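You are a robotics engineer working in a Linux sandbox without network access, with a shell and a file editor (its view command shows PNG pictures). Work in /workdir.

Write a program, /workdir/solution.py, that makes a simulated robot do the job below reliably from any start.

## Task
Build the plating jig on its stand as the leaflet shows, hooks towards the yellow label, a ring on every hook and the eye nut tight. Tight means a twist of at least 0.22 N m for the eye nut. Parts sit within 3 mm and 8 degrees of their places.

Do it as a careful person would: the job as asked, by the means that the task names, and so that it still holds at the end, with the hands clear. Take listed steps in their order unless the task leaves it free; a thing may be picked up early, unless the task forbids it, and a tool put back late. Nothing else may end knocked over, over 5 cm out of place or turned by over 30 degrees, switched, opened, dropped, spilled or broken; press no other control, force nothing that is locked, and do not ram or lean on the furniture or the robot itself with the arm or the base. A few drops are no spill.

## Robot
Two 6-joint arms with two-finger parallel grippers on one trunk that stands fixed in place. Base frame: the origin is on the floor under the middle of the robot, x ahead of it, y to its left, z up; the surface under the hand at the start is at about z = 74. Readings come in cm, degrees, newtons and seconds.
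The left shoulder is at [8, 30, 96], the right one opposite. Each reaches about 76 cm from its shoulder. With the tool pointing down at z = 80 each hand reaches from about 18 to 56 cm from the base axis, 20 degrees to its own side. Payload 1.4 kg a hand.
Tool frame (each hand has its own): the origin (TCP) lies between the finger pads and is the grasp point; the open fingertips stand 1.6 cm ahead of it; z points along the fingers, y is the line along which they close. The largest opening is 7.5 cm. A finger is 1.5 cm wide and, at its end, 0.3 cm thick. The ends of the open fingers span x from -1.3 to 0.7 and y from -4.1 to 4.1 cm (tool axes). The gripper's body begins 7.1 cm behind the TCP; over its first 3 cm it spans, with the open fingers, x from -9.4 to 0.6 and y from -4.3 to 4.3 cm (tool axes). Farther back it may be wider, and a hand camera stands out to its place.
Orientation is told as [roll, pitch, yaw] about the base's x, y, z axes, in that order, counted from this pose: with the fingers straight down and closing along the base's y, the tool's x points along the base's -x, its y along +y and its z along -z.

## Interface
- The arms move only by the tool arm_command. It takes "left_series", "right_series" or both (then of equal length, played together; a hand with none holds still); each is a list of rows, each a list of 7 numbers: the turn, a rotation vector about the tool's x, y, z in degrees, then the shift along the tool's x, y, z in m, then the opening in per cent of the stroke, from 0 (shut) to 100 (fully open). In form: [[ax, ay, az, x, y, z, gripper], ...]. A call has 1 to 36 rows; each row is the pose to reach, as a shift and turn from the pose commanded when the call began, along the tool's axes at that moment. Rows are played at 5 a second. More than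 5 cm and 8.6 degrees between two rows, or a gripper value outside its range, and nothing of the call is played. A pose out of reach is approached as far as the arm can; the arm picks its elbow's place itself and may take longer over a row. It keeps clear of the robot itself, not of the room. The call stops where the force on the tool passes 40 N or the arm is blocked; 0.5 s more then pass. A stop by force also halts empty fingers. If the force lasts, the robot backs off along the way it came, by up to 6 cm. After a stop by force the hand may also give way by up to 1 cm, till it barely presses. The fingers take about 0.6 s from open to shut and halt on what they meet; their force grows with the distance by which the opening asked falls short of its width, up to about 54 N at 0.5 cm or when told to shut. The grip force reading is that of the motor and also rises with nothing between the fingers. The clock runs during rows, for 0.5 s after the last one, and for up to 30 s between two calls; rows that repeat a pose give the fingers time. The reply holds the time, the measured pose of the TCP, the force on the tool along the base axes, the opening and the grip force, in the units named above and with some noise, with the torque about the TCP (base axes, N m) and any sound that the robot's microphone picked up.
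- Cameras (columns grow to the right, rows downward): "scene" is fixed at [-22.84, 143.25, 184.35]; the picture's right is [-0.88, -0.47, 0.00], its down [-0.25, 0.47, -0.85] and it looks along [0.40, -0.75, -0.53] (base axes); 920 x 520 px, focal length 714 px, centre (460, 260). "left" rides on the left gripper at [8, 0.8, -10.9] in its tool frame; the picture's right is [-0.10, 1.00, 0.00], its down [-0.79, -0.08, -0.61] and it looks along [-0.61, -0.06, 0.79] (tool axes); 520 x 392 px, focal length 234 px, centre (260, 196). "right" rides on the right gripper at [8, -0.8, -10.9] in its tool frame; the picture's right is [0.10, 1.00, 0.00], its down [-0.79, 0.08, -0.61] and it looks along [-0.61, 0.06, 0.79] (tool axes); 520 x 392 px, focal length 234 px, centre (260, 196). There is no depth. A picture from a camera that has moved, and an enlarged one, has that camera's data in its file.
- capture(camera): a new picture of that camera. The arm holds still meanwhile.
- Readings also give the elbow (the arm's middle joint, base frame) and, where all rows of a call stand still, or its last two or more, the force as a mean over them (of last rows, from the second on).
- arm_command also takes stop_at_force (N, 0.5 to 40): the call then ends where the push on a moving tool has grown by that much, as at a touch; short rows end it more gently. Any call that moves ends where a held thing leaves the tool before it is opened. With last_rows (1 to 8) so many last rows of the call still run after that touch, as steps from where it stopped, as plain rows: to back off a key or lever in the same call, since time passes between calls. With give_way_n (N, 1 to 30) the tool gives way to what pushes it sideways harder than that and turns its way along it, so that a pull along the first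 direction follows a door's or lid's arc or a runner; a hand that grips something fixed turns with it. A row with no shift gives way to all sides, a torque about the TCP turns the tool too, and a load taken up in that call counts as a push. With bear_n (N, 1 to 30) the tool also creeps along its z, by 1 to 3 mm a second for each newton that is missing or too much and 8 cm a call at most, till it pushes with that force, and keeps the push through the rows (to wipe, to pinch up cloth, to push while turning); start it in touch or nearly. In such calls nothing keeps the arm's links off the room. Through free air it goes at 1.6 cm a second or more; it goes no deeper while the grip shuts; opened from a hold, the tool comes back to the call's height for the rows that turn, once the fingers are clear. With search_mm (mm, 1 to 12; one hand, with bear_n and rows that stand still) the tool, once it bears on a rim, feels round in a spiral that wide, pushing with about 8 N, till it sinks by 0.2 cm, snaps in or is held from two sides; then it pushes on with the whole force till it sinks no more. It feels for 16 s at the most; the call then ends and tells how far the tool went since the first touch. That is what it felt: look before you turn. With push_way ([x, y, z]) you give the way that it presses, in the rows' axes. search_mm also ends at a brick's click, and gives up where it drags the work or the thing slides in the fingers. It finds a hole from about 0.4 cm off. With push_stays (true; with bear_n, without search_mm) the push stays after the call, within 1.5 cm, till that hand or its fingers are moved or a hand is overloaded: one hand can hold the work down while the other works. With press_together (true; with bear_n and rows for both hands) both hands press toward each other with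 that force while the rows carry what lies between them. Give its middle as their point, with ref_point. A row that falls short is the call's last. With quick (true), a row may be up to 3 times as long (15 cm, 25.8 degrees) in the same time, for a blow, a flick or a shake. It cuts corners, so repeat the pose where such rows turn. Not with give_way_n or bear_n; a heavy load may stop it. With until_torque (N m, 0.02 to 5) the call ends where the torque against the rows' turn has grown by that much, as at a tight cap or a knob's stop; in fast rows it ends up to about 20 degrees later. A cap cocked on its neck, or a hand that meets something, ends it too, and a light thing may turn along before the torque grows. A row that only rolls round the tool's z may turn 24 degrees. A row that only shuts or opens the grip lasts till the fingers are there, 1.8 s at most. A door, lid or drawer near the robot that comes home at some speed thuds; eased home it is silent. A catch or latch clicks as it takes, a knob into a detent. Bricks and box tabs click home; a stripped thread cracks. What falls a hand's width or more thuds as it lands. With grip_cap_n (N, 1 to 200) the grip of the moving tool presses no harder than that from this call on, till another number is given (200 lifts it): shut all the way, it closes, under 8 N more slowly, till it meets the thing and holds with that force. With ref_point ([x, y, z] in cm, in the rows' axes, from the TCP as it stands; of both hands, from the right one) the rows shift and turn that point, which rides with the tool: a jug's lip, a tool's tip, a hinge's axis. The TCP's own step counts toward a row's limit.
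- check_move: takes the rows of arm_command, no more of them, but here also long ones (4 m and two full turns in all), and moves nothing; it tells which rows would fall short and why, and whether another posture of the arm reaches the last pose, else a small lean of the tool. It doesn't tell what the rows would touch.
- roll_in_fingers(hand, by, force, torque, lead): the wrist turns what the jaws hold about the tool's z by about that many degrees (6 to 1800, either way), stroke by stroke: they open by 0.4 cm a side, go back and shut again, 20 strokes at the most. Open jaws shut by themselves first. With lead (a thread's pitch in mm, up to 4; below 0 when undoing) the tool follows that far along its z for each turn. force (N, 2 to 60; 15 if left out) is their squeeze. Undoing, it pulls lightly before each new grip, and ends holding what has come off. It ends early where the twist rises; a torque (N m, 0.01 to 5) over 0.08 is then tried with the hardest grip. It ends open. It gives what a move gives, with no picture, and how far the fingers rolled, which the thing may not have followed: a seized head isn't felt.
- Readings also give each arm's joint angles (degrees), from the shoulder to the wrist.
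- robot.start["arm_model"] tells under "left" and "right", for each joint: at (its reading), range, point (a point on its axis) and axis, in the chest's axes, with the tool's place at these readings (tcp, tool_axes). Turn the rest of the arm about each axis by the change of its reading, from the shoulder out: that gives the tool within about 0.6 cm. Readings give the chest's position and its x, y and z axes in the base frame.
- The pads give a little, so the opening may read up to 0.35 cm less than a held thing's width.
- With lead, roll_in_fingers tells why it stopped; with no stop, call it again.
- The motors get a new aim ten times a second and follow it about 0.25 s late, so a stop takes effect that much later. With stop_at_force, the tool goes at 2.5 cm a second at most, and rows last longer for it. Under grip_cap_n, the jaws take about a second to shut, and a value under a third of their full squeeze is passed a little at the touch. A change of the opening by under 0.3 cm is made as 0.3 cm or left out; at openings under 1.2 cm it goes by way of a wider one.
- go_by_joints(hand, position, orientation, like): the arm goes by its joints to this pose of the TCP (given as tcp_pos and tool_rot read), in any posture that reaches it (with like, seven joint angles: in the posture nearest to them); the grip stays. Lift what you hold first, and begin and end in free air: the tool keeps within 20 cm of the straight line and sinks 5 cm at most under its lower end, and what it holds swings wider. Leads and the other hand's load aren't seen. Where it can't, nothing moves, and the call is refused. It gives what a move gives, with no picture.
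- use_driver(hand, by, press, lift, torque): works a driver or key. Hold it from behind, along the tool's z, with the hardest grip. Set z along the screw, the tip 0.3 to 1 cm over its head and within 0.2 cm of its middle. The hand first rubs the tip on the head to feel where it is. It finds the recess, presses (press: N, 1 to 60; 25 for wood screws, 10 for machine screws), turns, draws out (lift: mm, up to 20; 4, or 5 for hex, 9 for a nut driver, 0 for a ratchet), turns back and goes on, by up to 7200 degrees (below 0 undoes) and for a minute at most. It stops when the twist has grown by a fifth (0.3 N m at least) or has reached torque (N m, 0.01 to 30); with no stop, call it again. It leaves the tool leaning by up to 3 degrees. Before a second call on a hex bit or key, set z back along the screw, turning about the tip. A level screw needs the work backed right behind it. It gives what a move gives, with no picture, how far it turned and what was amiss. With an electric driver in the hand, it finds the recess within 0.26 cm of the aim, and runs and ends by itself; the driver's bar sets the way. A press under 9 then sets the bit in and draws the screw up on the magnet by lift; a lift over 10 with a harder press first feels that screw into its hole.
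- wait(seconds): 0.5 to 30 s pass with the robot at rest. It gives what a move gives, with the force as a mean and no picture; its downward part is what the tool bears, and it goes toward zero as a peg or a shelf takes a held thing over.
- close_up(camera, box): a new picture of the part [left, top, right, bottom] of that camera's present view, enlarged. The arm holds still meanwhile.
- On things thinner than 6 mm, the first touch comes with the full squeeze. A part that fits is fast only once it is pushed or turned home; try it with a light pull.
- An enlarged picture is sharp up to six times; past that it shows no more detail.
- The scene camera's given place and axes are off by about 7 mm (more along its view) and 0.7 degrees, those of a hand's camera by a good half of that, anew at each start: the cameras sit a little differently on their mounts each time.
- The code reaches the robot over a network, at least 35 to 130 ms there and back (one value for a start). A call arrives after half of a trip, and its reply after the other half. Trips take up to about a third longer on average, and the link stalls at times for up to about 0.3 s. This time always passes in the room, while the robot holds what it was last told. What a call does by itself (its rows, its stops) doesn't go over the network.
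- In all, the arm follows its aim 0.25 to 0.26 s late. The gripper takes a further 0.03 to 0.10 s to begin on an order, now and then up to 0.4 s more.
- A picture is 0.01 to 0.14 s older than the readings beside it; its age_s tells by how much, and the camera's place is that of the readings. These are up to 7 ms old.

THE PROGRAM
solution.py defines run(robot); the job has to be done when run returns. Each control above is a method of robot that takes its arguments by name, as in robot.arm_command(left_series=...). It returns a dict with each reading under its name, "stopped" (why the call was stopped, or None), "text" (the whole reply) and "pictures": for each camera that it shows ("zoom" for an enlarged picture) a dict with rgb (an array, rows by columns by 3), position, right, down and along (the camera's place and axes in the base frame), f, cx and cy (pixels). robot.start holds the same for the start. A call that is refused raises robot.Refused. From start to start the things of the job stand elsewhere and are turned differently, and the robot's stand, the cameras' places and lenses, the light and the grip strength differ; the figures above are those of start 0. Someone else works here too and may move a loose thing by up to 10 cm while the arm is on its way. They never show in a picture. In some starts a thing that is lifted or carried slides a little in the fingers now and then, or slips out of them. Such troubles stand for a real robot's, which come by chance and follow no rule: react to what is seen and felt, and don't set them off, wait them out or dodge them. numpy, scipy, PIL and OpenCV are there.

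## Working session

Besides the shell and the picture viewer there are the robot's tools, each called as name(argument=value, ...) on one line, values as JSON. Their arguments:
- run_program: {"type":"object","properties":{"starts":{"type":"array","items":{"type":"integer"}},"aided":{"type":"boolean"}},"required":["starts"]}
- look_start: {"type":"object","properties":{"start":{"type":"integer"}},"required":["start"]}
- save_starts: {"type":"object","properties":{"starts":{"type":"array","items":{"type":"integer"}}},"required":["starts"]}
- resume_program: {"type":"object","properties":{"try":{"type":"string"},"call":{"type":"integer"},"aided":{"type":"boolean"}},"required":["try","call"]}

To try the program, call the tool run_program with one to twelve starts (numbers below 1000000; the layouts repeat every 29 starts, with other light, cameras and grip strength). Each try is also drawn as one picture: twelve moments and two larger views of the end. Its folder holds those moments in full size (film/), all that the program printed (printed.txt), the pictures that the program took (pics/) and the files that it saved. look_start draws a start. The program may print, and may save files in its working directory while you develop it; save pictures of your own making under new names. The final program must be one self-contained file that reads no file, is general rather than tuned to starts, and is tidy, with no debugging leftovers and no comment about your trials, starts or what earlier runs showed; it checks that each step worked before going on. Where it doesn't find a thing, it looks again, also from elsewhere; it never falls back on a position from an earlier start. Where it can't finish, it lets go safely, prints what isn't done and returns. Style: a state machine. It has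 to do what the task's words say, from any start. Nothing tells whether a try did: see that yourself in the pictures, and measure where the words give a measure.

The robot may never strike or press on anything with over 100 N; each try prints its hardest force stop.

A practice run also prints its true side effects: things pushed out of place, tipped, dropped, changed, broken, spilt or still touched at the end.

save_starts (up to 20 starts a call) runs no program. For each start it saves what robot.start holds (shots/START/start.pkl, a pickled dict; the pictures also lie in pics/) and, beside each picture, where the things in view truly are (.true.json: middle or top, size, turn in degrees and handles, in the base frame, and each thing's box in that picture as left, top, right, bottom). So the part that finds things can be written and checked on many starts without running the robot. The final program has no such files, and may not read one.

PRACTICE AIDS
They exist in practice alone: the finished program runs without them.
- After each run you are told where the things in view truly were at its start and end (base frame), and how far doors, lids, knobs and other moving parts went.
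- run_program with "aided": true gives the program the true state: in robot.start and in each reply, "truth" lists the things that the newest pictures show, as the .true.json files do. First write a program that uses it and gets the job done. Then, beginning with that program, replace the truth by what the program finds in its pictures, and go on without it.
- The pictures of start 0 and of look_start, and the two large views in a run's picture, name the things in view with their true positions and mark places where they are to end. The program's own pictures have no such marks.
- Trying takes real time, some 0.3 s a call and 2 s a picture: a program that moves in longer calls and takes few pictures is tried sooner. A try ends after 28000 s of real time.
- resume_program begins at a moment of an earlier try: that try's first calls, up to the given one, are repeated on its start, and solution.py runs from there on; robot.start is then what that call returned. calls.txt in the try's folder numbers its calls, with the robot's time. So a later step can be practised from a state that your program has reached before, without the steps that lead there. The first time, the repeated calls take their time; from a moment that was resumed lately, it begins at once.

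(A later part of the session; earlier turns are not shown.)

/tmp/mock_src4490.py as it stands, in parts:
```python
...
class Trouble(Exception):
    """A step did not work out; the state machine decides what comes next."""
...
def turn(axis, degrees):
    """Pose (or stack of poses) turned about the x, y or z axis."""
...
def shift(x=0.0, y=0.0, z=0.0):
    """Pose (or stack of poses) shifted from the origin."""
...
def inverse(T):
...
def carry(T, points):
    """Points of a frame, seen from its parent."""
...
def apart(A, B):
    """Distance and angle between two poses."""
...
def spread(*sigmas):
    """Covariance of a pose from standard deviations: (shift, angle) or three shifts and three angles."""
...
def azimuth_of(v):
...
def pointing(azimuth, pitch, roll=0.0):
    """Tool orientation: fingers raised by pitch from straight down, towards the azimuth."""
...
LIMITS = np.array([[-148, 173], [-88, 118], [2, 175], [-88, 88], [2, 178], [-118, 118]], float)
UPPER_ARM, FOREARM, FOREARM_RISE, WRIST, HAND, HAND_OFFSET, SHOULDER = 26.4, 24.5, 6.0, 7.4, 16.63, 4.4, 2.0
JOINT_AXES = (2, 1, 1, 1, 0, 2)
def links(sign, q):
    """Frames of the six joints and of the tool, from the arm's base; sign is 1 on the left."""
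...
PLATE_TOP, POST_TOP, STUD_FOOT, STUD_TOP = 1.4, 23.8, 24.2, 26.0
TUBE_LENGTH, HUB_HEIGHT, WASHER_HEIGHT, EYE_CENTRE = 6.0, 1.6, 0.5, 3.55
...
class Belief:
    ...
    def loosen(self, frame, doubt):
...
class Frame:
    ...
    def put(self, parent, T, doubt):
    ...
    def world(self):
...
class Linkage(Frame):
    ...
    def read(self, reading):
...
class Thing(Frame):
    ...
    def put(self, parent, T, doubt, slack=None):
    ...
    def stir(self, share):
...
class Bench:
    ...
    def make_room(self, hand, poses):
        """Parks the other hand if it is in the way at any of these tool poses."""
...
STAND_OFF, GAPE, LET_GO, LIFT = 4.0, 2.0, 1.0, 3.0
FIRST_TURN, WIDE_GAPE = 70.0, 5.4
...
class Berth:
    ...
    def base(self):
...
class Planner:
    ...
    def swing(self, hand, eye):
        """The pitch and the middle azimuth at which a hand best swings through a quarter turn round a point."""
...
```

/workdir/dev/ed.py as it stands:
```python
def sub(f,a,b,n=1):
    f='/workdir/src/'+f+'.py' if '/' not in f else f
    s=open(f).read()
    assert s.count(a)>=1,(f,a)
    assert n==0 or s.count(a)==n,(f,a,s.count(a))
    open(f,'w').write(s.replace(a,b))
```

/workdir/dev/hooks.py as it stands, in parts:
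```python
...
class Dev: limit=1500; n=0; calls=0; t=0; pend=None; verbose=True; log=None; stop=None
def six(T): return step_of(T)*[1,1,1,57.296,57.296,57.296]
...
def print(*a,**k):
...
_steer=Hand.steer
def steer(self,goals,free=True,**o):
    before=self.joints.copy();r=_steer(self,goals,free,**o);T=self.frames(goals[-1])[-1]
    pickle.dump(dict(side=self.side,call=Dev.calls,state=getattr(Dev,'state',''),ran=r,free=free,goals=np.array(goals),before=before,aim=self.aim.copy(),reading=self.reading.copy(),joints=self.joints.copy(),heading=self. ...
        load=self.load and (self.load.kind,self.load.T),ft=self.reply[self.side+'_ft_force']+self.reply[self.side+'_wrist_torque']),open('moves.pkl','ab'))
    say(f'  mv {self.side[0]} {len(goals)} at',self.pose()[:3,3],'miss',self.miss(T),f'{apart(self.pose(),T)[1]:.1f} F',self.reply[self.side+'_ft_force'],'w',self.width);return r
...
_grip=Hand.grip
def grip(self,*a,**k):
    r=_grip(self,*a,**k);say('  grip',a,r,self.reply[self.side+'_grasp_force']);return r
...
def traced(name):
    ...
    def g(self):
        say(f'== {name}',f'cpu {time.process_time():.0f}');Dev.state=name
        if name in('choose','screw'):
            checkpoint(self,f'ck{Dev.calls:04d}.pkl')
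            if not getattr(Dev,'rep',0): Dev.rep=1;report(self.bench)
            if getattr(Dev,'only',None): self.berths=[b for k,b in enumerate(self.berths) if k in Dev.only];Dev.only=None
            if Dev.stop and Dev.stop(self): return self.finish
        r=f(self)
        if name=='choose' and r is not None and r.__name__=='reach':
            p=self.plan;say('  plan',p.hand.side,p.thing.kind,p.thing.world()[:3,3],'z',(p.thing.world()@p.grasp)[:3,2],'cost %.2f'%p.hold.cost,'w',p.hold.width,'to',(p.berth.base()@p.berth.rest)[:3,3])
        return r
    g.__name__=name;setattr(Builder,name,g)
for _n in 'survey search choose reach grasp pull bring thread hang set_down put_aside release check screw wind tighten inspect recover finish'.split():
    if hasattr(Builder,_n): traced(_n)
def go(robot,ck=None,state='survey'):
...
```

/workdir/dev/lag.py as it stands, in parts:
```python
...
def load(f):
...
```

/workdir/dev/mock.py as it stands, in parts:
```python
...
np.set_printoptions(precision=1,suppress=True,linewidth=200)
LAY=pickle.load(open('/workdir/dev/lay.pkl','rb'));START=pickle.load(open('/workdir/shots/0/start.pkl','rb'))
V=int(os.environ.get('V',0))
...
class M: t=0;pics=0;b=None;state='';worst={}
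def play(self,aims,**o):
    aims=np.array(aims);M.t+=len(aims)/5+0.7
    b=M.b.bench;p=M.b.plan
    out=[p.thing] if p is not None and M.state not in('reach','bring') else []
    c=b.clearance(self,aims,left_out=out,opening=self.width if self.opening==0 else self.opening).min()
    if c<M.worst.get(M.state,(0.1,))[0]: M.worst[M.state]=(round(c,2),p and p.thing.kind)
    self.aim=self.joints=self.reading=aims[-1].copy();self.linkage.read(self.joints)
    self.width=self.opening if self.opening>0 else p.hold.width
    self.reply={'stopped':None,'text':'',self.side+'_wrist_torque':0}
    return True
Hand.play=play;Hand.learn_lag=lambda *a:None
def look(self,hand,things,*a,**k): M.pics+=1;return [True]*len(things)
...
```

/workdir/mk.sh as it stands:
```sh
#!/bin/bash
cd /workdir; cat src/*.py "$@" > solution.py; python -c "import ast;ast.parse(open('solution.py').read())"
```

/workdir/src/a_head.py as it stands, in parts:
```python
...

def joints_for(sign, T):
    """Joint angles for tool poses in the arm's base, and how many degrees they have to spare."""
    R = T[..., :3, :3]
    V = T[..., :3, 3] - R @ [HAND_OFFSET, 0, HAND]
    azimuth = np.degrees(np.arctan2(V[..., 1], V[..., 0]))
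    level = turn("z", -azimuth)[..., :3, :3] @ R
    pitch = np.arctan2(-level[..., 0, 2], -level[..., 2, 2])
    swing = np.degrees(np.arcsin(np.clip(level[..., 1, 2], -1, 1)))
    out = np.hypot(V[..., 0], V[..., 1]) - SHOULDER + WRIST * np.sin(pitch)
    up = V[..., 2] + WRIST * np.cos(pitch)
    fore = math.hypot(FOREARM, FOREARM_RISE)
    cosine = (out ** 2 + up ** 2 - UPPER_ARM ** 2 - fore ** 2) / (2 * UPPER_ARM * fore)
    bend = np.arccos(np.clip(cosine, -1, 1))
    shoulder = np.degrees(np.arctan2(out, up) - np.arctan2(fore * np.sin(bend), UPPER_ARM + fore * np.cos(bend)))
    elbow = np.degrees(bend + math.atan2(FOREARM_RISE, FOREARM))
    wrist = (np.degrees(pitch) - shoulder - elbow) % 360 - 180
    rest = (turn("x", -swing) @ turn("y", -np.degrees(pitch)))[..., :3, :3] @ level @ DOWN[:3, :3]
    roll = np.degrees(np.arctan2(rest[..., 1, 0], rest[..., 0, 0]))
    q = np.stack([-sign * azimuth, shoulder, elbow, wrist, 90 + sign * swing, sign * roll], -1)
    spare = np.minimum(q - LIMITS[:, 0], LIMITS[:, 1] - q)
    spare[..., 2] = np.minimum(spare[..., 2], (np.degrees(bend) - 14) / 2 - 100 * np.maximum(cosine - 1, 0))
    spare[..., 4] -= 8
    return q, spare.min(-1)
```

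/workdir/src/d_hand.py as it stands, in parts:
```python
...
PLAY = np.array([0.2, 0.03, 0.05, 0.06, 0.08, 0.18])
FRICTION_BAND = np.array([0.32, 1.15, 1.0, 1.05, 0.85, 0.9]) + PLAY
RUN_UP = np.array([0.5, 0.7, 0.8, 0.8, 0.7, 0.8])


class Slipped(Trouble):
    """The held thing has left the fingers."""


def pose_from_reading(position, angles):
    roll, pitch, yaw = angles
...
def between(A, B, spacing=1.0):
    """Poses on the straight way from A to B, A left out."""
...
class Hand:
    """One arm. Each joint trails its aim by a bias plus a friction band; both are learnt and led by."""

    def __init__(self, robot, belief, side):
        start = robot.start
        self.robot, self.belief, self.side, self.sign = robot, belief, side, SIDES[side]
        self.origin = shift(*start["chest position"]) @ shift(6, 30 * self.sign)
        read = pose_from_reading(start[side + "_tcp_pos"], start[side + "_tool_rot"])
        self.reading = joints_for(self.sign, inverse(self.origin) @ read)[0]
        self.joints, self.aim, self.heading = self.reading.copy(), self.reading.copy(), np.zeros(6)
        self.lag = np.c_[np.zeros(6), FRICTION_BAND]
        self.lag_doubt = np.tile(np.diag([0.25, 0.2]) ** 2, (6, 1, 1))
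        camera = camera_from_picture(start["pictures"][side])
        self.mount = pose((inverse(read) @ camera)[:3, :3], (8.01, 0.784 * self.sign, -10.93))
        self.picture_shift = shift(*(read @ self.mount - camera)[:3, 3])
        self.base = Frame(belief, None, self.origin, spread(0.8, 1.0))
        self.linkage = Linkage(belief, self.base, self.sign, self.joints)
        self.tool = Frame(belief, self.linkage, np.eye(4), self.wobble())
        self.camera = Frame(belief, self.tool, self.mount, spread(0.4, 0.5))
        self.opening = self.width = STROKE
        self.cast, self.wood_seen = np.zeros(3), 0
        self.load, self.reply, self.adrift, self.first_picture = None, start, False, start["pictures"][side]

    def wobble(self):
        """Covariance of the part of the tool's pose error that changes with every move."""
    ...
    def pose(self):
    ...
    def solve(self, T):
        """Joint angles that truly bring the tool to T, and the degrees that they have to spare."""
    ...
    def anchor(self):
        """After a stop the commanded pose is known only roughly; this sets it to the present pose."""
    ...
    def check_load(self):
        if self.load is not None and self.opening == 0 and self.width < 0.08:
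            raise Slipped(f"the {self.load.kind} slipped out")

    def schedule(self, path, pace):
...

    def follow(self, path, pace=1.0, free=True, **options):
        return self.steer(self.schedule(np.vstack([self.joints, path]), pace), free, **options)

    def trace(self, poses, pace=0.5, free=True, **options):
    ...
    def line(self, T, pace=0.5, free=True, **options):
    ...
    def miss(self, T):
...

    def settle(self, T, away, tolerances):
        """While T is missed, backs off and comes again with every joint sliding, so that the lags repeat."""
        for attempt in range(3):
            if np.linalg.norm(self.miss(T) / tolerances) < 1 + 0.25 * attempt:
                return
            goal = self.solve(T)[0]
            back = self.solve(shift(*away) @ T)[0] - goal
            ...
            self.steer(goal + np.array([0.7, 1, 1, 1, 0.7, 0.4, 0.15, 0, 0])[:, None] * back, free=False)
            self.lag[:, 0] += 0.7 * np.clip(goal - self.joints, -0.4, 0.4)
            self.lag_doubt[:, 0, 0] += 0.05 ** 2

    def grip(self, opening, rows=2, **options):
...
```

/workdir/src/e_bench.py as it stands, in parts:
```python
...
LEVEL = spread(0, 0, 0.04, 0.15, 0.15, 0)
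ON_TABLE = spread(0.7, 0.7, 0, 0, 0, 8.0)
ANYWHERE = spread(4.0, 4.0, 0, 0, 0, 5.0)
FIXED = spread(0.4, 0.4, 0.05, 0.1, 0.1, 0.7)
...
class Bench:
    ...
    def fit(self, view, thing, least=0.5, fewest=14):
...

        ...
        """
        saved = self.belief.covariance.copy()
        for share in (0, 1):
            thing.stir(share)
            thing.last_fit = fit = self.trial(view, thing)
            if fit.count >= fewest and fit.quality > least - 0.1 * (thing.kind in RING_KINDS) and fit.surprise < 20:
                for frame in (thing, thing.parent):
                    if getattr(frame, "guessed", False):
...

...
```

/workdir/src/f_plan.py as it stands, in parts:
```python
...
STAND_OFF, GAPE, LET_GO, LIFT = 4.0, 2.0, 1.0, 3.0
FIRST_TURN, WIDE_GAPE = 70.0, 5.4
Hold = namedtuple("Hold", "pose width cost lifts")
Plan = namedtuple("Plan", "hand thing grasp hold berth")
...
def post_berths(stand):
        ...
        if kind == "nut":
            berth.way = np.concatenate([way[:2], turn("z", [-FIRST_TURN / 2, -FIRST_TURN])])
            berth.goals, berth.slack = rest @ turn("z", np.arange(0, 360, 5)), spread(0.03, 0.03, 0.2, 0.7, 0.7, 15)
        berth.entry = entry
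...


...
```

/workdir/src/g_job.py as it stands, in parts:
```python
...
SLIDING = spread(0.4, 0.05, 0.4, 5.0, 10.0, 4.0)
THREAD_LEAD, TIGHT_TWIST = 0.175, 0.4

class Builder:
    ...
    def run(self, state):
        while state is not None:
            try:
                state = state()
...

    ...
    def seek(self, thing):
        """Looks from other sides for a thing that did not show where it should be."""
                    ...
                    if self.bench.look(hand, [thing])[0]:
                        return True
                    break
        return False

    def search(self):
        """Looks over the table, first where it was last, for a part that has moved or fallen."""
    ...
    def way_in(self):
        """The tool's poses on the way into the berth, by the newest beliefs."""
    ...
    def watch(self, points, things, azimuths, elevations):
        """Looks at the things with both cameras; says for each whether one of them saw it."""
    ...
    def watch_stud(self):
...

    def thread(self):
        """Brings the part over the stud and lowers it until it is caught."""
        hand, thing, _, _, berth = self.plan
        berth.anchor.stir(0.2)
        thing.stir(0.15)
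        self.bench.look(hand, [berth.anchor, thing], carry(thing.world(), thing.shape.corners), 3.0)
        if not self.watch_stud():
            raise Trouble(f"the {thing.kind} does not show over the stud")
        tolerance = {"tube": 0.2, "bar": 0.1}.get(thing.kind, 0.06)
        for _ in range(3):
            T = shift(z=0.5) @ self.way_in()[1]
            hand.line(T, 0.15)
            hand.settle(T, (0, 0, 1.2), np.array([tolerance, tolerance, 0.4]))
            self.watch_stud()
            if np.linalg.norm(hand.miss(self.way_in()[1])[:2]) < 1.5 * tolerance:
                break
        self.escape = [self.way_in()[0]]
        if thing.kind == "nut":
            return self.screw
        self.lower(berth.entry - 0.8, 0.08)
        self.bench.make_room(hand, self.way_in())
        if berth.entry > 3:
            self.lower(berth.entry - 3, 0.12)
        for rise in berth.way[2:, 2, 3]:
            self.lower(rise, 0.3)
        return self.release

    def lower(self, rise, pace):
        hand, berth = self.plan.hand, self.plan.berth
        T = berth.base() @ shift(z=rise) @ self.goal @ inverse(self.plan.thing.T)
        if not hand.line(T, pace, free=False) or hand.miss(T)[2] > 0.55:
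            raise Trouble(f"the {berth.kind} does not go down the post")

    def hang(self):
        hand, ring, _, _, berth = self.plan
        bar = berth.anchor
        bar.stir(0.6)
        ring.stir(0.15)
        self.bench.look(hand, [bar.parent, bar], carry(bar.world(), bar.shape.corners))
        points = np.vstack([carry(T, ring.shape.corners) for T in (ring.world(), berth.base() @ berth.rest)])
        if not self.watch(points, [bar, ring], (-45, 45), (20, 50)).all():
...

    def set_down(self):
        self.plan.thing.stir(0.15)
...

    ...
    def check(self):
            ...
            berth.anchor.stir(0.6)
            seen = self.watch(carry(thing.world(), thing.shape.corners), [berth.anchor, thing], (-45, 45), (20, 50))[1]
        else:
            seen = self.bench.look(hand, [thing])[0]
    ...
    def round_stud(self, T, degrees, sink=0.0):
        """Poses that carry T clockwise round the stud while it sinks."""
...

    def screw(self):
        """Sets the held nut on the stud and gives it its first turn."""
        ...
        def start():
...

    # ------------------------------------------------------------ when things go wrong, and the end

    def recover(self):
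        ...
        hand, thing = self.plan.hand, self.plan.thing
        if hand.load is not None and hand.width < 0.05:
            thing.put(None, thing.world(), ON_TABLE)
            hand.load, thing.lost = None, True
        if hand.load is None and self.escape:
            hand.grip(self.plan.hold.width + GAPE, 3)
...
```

```bash
cd /workdir; python - <<'E'
import sys;sys.path.insert(0,'/workdir/dev')
from ed import sub
sub('a_head','''def joints_for(sign, T):''','''def moments(sign, q, weights):
    """Joint torques in N m that hold up some weights: each a link's number, a point on it, and newtons."""
    frames, torques = links(sign, q), np.zeros(np.shape(q))
    for link, point, newtons in weights:
        place = (frames[link] @ [*point, 1])[..., :3]
        for k, T in enumerate(frames[:min(link + 1, 6)]):
            torques[..., k] += np.cross(T[..., :3, JOINT_AXES[k]], place - T[..., :3, 3])[..., 2] * newtons / 100
    return torques * [-sign, 1, 1, 1, sign, sign]


def joints_for(sign, T):''')
sub('d_hand','''FRICTION_BAND = np.array([0.32, 1.15, 1.0, 1.05, 0.85, 0.9]) + PLAY
''','''SOFTNESS = np.array([0.75, 0.8, 0.75, 5.4, 5.4, 5.4])
FRICTION = np.array([0.62, 0.27, 0.56, 0.81, 0.77, 0.94])
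FRICTION_PER_TORQUE = np.array([0, 0.156, 0.11, 0.62, 1.3, 0])
OWN_WEIGHTS = ((2, (0, 0, 0), 7.0), (3, (0, 0, 0), 15.0), (6, (-HAND_OFFSET, 0, -10), 5.0))
LOAD_WEIGHTS = {"bar": 1.66, "nut": 0.6}
''')
sub('d_hand','''    """One arm. Each joint trails its aim by a bias plus a friction band; both are learnt and led by."""''',
'''    """One arm. Its soft joints trail their aims by sag and friction, so the aims lead by as much.

    For each joint a local bias and the friction's scale are learnt as the arm moves.
    """''')
sub('d_hand','''        self.lag = np.c_[np.zeros(6), FRICTION_BAND]
        self.lag_doubt = np.tile(np.diag([0.25, 0.2]) ** 2, (6, 1, 1))
''','''        self.lag, self.lag_doubt = np.tile([0.0, 1.0], (6, 1)), np.tile(np.diag([0.15, 0.12]) ** 2, (6, 1, 1))
''')
sub('d_hand','''        if self.load is not None and self.opening == 0 and self.width < 0.08:
            raise Slipped(f"the {self.load.kind} slipped out")
''','''        if self.load is not None and (self.width < 0.08 or "left the tool" in (self.reply["stopped"] or "")):
            thing, self.load = self.load, None
            thing.put(None, thing.world(), ON_TABLE)
            thing.lost = True
            raise Trouble(f"the {thing.kind} slipped out")
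''')
sub('d_hand','''class Slipped(Trouble):
    """The held thing has left the fingers."""


''','')
s=open('src/d_hand.py').read()
a=s.index('    def steer(');b=s.index('    def follow(')
s=s[:a]+'''    def steer(self, goals, free=True, press=0.0, **options):
        """Plays joint goals, pressing down with so many newtons. Only free moves teach the lags."""
        weight, centre = (0.0, np.zeros(3)) if self.load is None else (
            LOAD_WEIGHTS.get(self.load.kind, 0.2), self.load.T[:3, 3])
        own, extra = (moments(self.sign, goals, each) for each in (OWN_WEIGHTS, [(6, centre, weight - press)]))
        sags, bands = SOFTNESS * (extra + 0.04 * own), FRICTION + FRICTION_PER_TORQUE * np.abs(own + extra)
        before, keep = self.joints, math.exp(-np.linalg.norm(goals[-1] - self.joints) / 30)
        self.lag[:, 0] *= keep
        self.lag_doubt = self.lag_doubt * np.outer([keep, 1], [keep, 1]) + np.diag([0.15 ** 2 * (1 - keep ** 2), 1e-5])
        aims, turned_at = [], before
        for goal, sag, band in zip(goals, sags, bands):
            moving = np.abs(goal - turned_at) > 0.1
            self.heading = np.where(moving, np.sign(goal - turned_at), self.heading)
            turned_at = np.where(moving, goal, turned_at)
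            aims.append(goal + sag + self.lag[:, 0] + self.heading * band * self.lag[:, 1])
        ran = self.play(np.clip(aims + aims[-1:], LIMITS[:, 0] + 0.5, LIMITS[:, 1] - 0.5), **options)
        slid = np.minimum(np.abs(self.joints - before), np.abs(goals[-1] - goals[-5:][0]) / 0.7) > RUN_UP
        for k in np.flatnonzero(slid) if ran and free else []:
            self.learn_lag(k, np.array([1, self.heading[k] * bands[-1, k]]), self.aim[k] - self.joints[k] - sags[-1, k])
        return ran

    def learn_lag(self, joint, row, lag):
        doubt = self.lag_doubt[joint]
        gain = doubt @ row / (row @ doubt @ row + 0.18 ** 2)
        self.lag[joint] += gain * np.clip(lag - row @ self.lag[joint], -0.6, 0.6)
        doubt -= np.outer(gain, row @ doubt)

'''+s[b:]
s=s.replace('''    def grip(self''','''    def stir_round(self, T, radius, press):
        """Presses down at T while circling and wagging, so that the load finds its way in."""
        phase = np.arange(14) * math.pi / 3.5
        size = radius * np.minimum(np.arange(14) + 1, 14 - np.arange(14)).clip(0, 3) / 3
        centre = shift(*self.load.world()[:3, 3])
        wag = centre @ turn("z", 8 * size * np.sin(0.6 * phase)) @ inverse(centre)
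        poses = shift(size * np.cos(phase), size * np.sin(phase)) @ wag @ T
        self.steer(self.solve(np.concatenate([poses, [T]]))[0], free=False, press=press)

    def grip(self''')
open('src/d_hand.py','w').write(s)
sub('d_hand','''            self.lag_doubt[:, 0, 0] += 0.05 ** 2
''','')
sub('d_hand','''    def settle(self, T, away, tolerances):''','''    def settle(self, T, away, tolerances, attempts=2):''')
sub('d_hand','''for attempt in range(3):''','''for attempt in range(attempts):''')
sub('d_hand','''self.lag[:, 0] += 0.7 * np.clip(goal - self.joints, -0.4, 0.4)''','''self.lag[:, 0] += 0.7 * np.clip(goal - self.joints, -0.6, 0.6)''')
sub('e_bench','''ON_TABLE = spread(0.7, 0.7, 0, 0, 0, 8.0)
''','')
sub('d_hand','''LOAD_WEIGHTS = {"bar": 1.66, "nut": 0.6}
''','''LOAD_WEIGHTS = {"bar": 1.66, "nut": 0.6}
ON_TABLE = spread(0.7, 0.7, 0, 0, 0, 8.0)
''')
sub('e_bench','''            thing.stir(share)
            thing.last_fit''','''            thing.stir(share)
            for hand in self.hands:
                self.belief.loosen(hand.tool, hand.wobble() * 3 * share * (view.frame is hand.camera))
            thing.last_fit''')
sub('f_plan','''FIRST_TURN, WIDE_GAPE = 70.0, 5.4
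''','''WIDE_GAPE, NUT_PILOT = 5.4, 0.65
''')
sub('f_plan','''            berth.way = np.concatenate([way[:2], turn("z", [-FIRST_TURN / 2, -FIRST_TURN])])
''','''            berth.way = shift(z=[entry + 1.8, entry, entry - NUT_PILOT])
''')
s=open('src/g_job.py').read()
a=s.index('    def thread(');b=s.index('    def set_down(')
s=s[:a]+'''    def thread(self):
        """Brings the part over the stud, then lowers it down the post."""
        hand, thing, _, _, berth = self.plan
        berth.anchor.stir(0.2)
        thing.stir(0.15)
        if not self.watch_stud():
            raise Trouble(f"the {thing.kind} does not show over the stud")
        tolerance = {"tube": 0.25, "bar": 0.15}.get(thing.kind, 0.08)
        for _ in range(3):
            T = self.on_post(berth.entry + 0.6)
            hand.line(T, 0.15)
            hand.settle(T, (0, 0, 1.2), np.array([tolerance, tolerance, 0.45]))
            self.watch_stud()
            if np.linalg.norm(hand.miss(self.on_post(0))[:2]) < 1.5 * tolerance:
                break
        self.escape = [self.way_in()[0]]
        if thing.kind == "nut":
            self.lower(berth.entry - NUT_PILOT - 0.25, 0.08, 0.5)
            return self.let_nut_go
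        self.lower(berth.entry - 1.0, 0.08, 0.6)
        self.bench.make_room(hand, self.way_in())
        if berth.entry > 3.4:
            self.lower(berth.entry - 3.4, 0.12, 0.7)
        for rise in berth.way[2:-1, 2, 3]:
            self.lower(rise, 0.35, 1.5)
        self.lower(0, 0.3, 0.4)
        return self.release

    def on_post(self, rise):
        """The tool's pose when the part is so high above its berth."""
        return self.plan.berth.base() @ shift(z=rise) @ self.goal @ inverse(self.plan.thing.T)

    def lower(self, rise, pace, tolerance):
        """Lowers the part; where it catches, stirs it with more and more pressure."""
        hand, T = self.plan.hand, self.on_post(rise)
        hand.line(T, pace, free=False)
        for radius, press in ((0.15, 0.7), (0.25, 1.5), (0.35, 2.0), (0.2, 4.0)):
            if hand.miss(T)[2] > tolerance:
                hand.stir_round(T, radius, press)
        if hand.miss(T)[2] > tolerance:
            raise Trouble(f"the {self.plan.thing.kind} does not go down the post")

    def hang(self):
        hand, ring, _, _, berth = self.plan
        bar = berth.anchor
        bar.stir(0.6)
        ring.stir(0.15)
        self.bench.look(hand, [bar.parent, bar], carry(bar.world(), bar.shape.corners))
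        points = np.vstack([carry(T, ring.shape.corners) for T in (ring.world(), berth.base() @ berth.rest)])
        if not self.bench.look(hand, [bar, ring], points)[0]:
            raise Trouble("the bar does not show")
        way = self.way_in()
        self.bench.make_room(hand, way)
        self.escape = [way[2], way[0]]
        hand.trace(between(hand.pose(), way[0] + 0.35 * (way[2] - way[0])), 0.2)
        hand.line(way[2], 0.12, free=False)
        hand.settle(way[2], -0.8 * berth.base()[:3, 0], np.array([0.25, 0.35, 0.4]))
        if np.linalg.norm(hand.miss(way[2])) > 0.6:
            raise Trouble(f"the {ring.kind} does not go over its hook")
        self.bench.look(hand, [bar, ring], points)
        hand.line(self.way_in()[-1], 0.12, free=False)
        return self.release

'''+s[b:]
a=s.index('    def screw(');b=s.index('    # ------------------------------------------------------------ when things')
s=s[:a]+'''    def let_nut_go(self):
        hand, nut, _, _, berth = self.plan
        seen = inverse(berth.base()) @ nut.world()
        hand.load, self.escape = None, []
        nut.put(berth.anchor, shift(z=STUD_TOP - NUT_PILOT) @ turn("z", azimuth_of(seen[:, 0])), berth.slack)
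        hand.grip(WIDE_GAPE, 3)
        self.swing = self.planner.swing(hand, carry(nut.world(), (0, 0, EYE_CENTRE)))
        return self.wind

    def stroke(self):
        """Where the next stroke grips the nut's eye, flat or across, and how far it can turn from there."""
        nut, (pitch, middle) = self.plan.thing, self.swing
        back = (middle + 55 - azimuth_of(nut.world()[:, 0])) % 90
        eye = carry(self.plan.berth.base(), (0, 0, nut.T[2, 3] + EYE_CENTRE))
        return shift(*eye) @ pointing(middle + 55 - back, pitch) @ shift(z=-0.2), 100 - back

    def wind(self):
        """One stroke: the open hand swings back round the nut's eye, grips it and turns it."""
        hand, nut, _, _, berth = self.plan
        hand.anchor()
        hand.line(self.stroke()[0], 1.0)
        nut.stir(0.4)
        if not self.bench.look(hand, [berth.anchor, nut], carry(nut.world(), nut.shape.corners), 2.5)[1]:
            raise Trouble("the nut does not show on the stud")
        T, degrees = self.stroke()
        distance, angle = apart(hand.pose(), T)
        if distance > 0.35 or angle > 5:
            hand.line(T, 0.5)
        else:
            T = shift(*-hand.miss(T)) @ hand.pose()
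        print("nut", six(nut.T), "deg", degrees, "miss", hand.miss(T))
        if hand.grip(0, 3) < 0.3:
            raise Trouble("the nut is not between the fingers")
        before, near_seat = hand.pose(), nut.T[2, 3] < berth.rest[2, 3] + 0.2
        arc = self.round_stud(T, degrees, THREAD_LEAD * degrees / 360)
        ran = hand.trace(arc, 0.55 if near_seat else 0.9, free=False, press=1.0, until_torque=0.3)
        turned = (azimuth_of(before[:, 1]) - azimuth_of(hand.pose()[:, 1]) + 90) % 360 - 90
        print("  turned", turned, "w", hand.width, hand.reply[hand.side + "_wrist_torque"], hand.reply["stopped"])
        nut.T = shift(z=-THREAD_LEAD * turned / 360) @ nut.T @ turn("z", -turned)
        self.strokes += 1
        if not ran:
            return self.tighten
        hand.grip(WIDE_GAPE, 3)
        if self.strokes > 40:
            raise Trouble("the nut does not come tight")
        return self.wind

    def tighten(self):
        hand, nut, _, _, berth = self.plan
        T = hand.pose()
        for degrees in range(2, 26, 2):
            hand.steer(hand.solve(self.round_stud(T, degrees)[[-1, -1, -1]])[0], free=False)
            print("   tighten", degrees, azimuth_of(T[:, 1]) - azimuth_of(hand.pose()[:, 1]), hand.reply[hand.side + "_wrist_torque"], hand.width)
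            if hand.reply[hand.side + "_wrist_torque"][2] > 1.6:
                break
        hand.line(hand.pose(), 0.3, free=False)
        hand.grip(WIDE_GAPE, 3)
        berth.thing = nut
        hand.line(hand.pose() @ shift(z=-STAND_OFF), 0.3)
        self.bench.look(hand, [berth.anchor, nut], carry(nut.world(), nut.shape.corners), 2.5)
        return self.choose

'''+s[b:]
open('src/g_job.py','w').write(s)
sub('g_job','''        if hand.load is not None and hand.width < 0.05:
            thing.put(None, thing.world(), ON_TABLE)
            hand.load, thing.lost = None, True
''','')
sub('g_job','THREAD_LEAD, TIGHT_TWIST = 0.175, 0.4','THREAD_LEAD, TIGHT_TWIST = 0.2, 0.4')
sub('g_job','''            seen = self.watch(carry(thing.world(), thing.shape.corners), [berth.anchor, thing], (-45, 45), (20, 50))[1]
''','''            seen = self.bench.look(hand, [berth.anchor, thing], carry(thing.world(), thing.shape.corners), 2.5)[1]
            seen = seen or self.seek(thing) or True
''')
sub('g_job','''        for _ in range(3):
            T = self.on''','''        for _ in range(3):
            T = self.on''')
sub('g_job','''        while state is not None:
            try:''','''        for _ in range(MOST_STEPS):
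            if state is None:
                return
            try:''')
sub('g_job','''THREAD_LEAD, TIGHT''','''MOST_STEPS = 500
THREAD_LEAD, TIGHT''')
sub('/workdir/dev/hooks.py',"check screw wind","check let_nut_go wind")
sub('/workdir/dev/hooks.py',"('choose','screw')","('choose','let_nut_go')")
sub('/workdir/dev/mock.py',"check screw wind","check let_nut_go wind tighten")
sub('/workdir/dev/mock.py',"Hand.play=play;","SOFTNESS[:]=0;Hand.play=play;")
sub('/workdir/dev/mock.py',"""    return True
SOFT""","""    return not(o.get('until_torque') and M.b.strokes>13)
SOFT""")
sub('/workdir/dev/mock.py',"_wrist_torque':0}","_wrist_torque':[0,0,2]}")
E
export OMP_NUM_THREADS=1 OPENBLAS_NUM_THREADS=1; timeout 200 python dev/mock.py 0 | tail -3 | cut -c1-300
cat > dev/x5.py <<'E'
def run(robot):
    import re
    s=int(re.search(r'start(\d+)',os.getcwd()).group(1));Dev.keep=1
    if s in (5,13): Dev.only=(6,7);Dev.limit=500
    else: Dev.only=(0,1,2,3,4,5);Dev.limit=800
    go(robot)
E
./mk.sh dev/hooks.py dev/x5.py
```

```text
   tighten 2 2.0000000000000036 [0, 0, 2] 0.7
not done: []
Ltu Lba Lla Lla Rla Rla Ltu Lba~ Lba Rtr Rtr Rtr Rtr Rtu~ Ltu Lba> Lba Rsm Rsm Rsm Rsm Lwa Lnu | t 931 pics 174 {'grasp': (np.float64(-0.0), 'triangle ring'), 'thread': (np.float64(0.04), 'washer'), 'wind': (np.float64(-3.24), 'nut')} {'choose': 24, 'reach': 13, 'bring': 16}
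```

```bash
cd /workdir; ls; wc -l src/* dev/*.py solution.py; cat mk.sh; cat dev/x5.py
```

```text
dev
mk.sh
mont.py
pics
runs
shots
solution.py
src
start0
v
   173 src/a_head.py
   204 src/b_shapes.py
   363 src/c_vision.py
   229 src/d_hand.py
   419 src/e_bench.py
   247 src/f_plan.py
   408 src/g_job.py
    61 dev/ba.py
    40 dev/base.py
    18 dev/e1.py
    37 dev/e2.py
    19 dev/e3.py
     6 dev/ed.py
   108 dev/hooks.py
    49 dev/kin.py
    35 dev/lag.py
    65 dev/mock.py
    35 dev/shapes0.py
    58 dev/t1.py
   105 dev/vis.py
    23 dev/x1.py
    16 dev/x2.py
    31 dev/x3.py
    23 dev/x4.py
     6 dev/x5.py
    45 dev/x6.py
  2157 solution.py
  4980 total
#!/bin/bash
cd /workdir; cat src/*.py "$@" > solution.py; python -c "import ast;ast.parse(open('solution.py').read())"
def run(robot):
    import re
    s=int(re.search(r'start(\d+)',os.getcwd()).group(1));Dev.keep=1
    if s in (5,13): Dev.only=(6,7);Dev.limit=500
    else: Dev.only=(0,1,2,3,4,5);Dev.limit=800
    go(robot)
```

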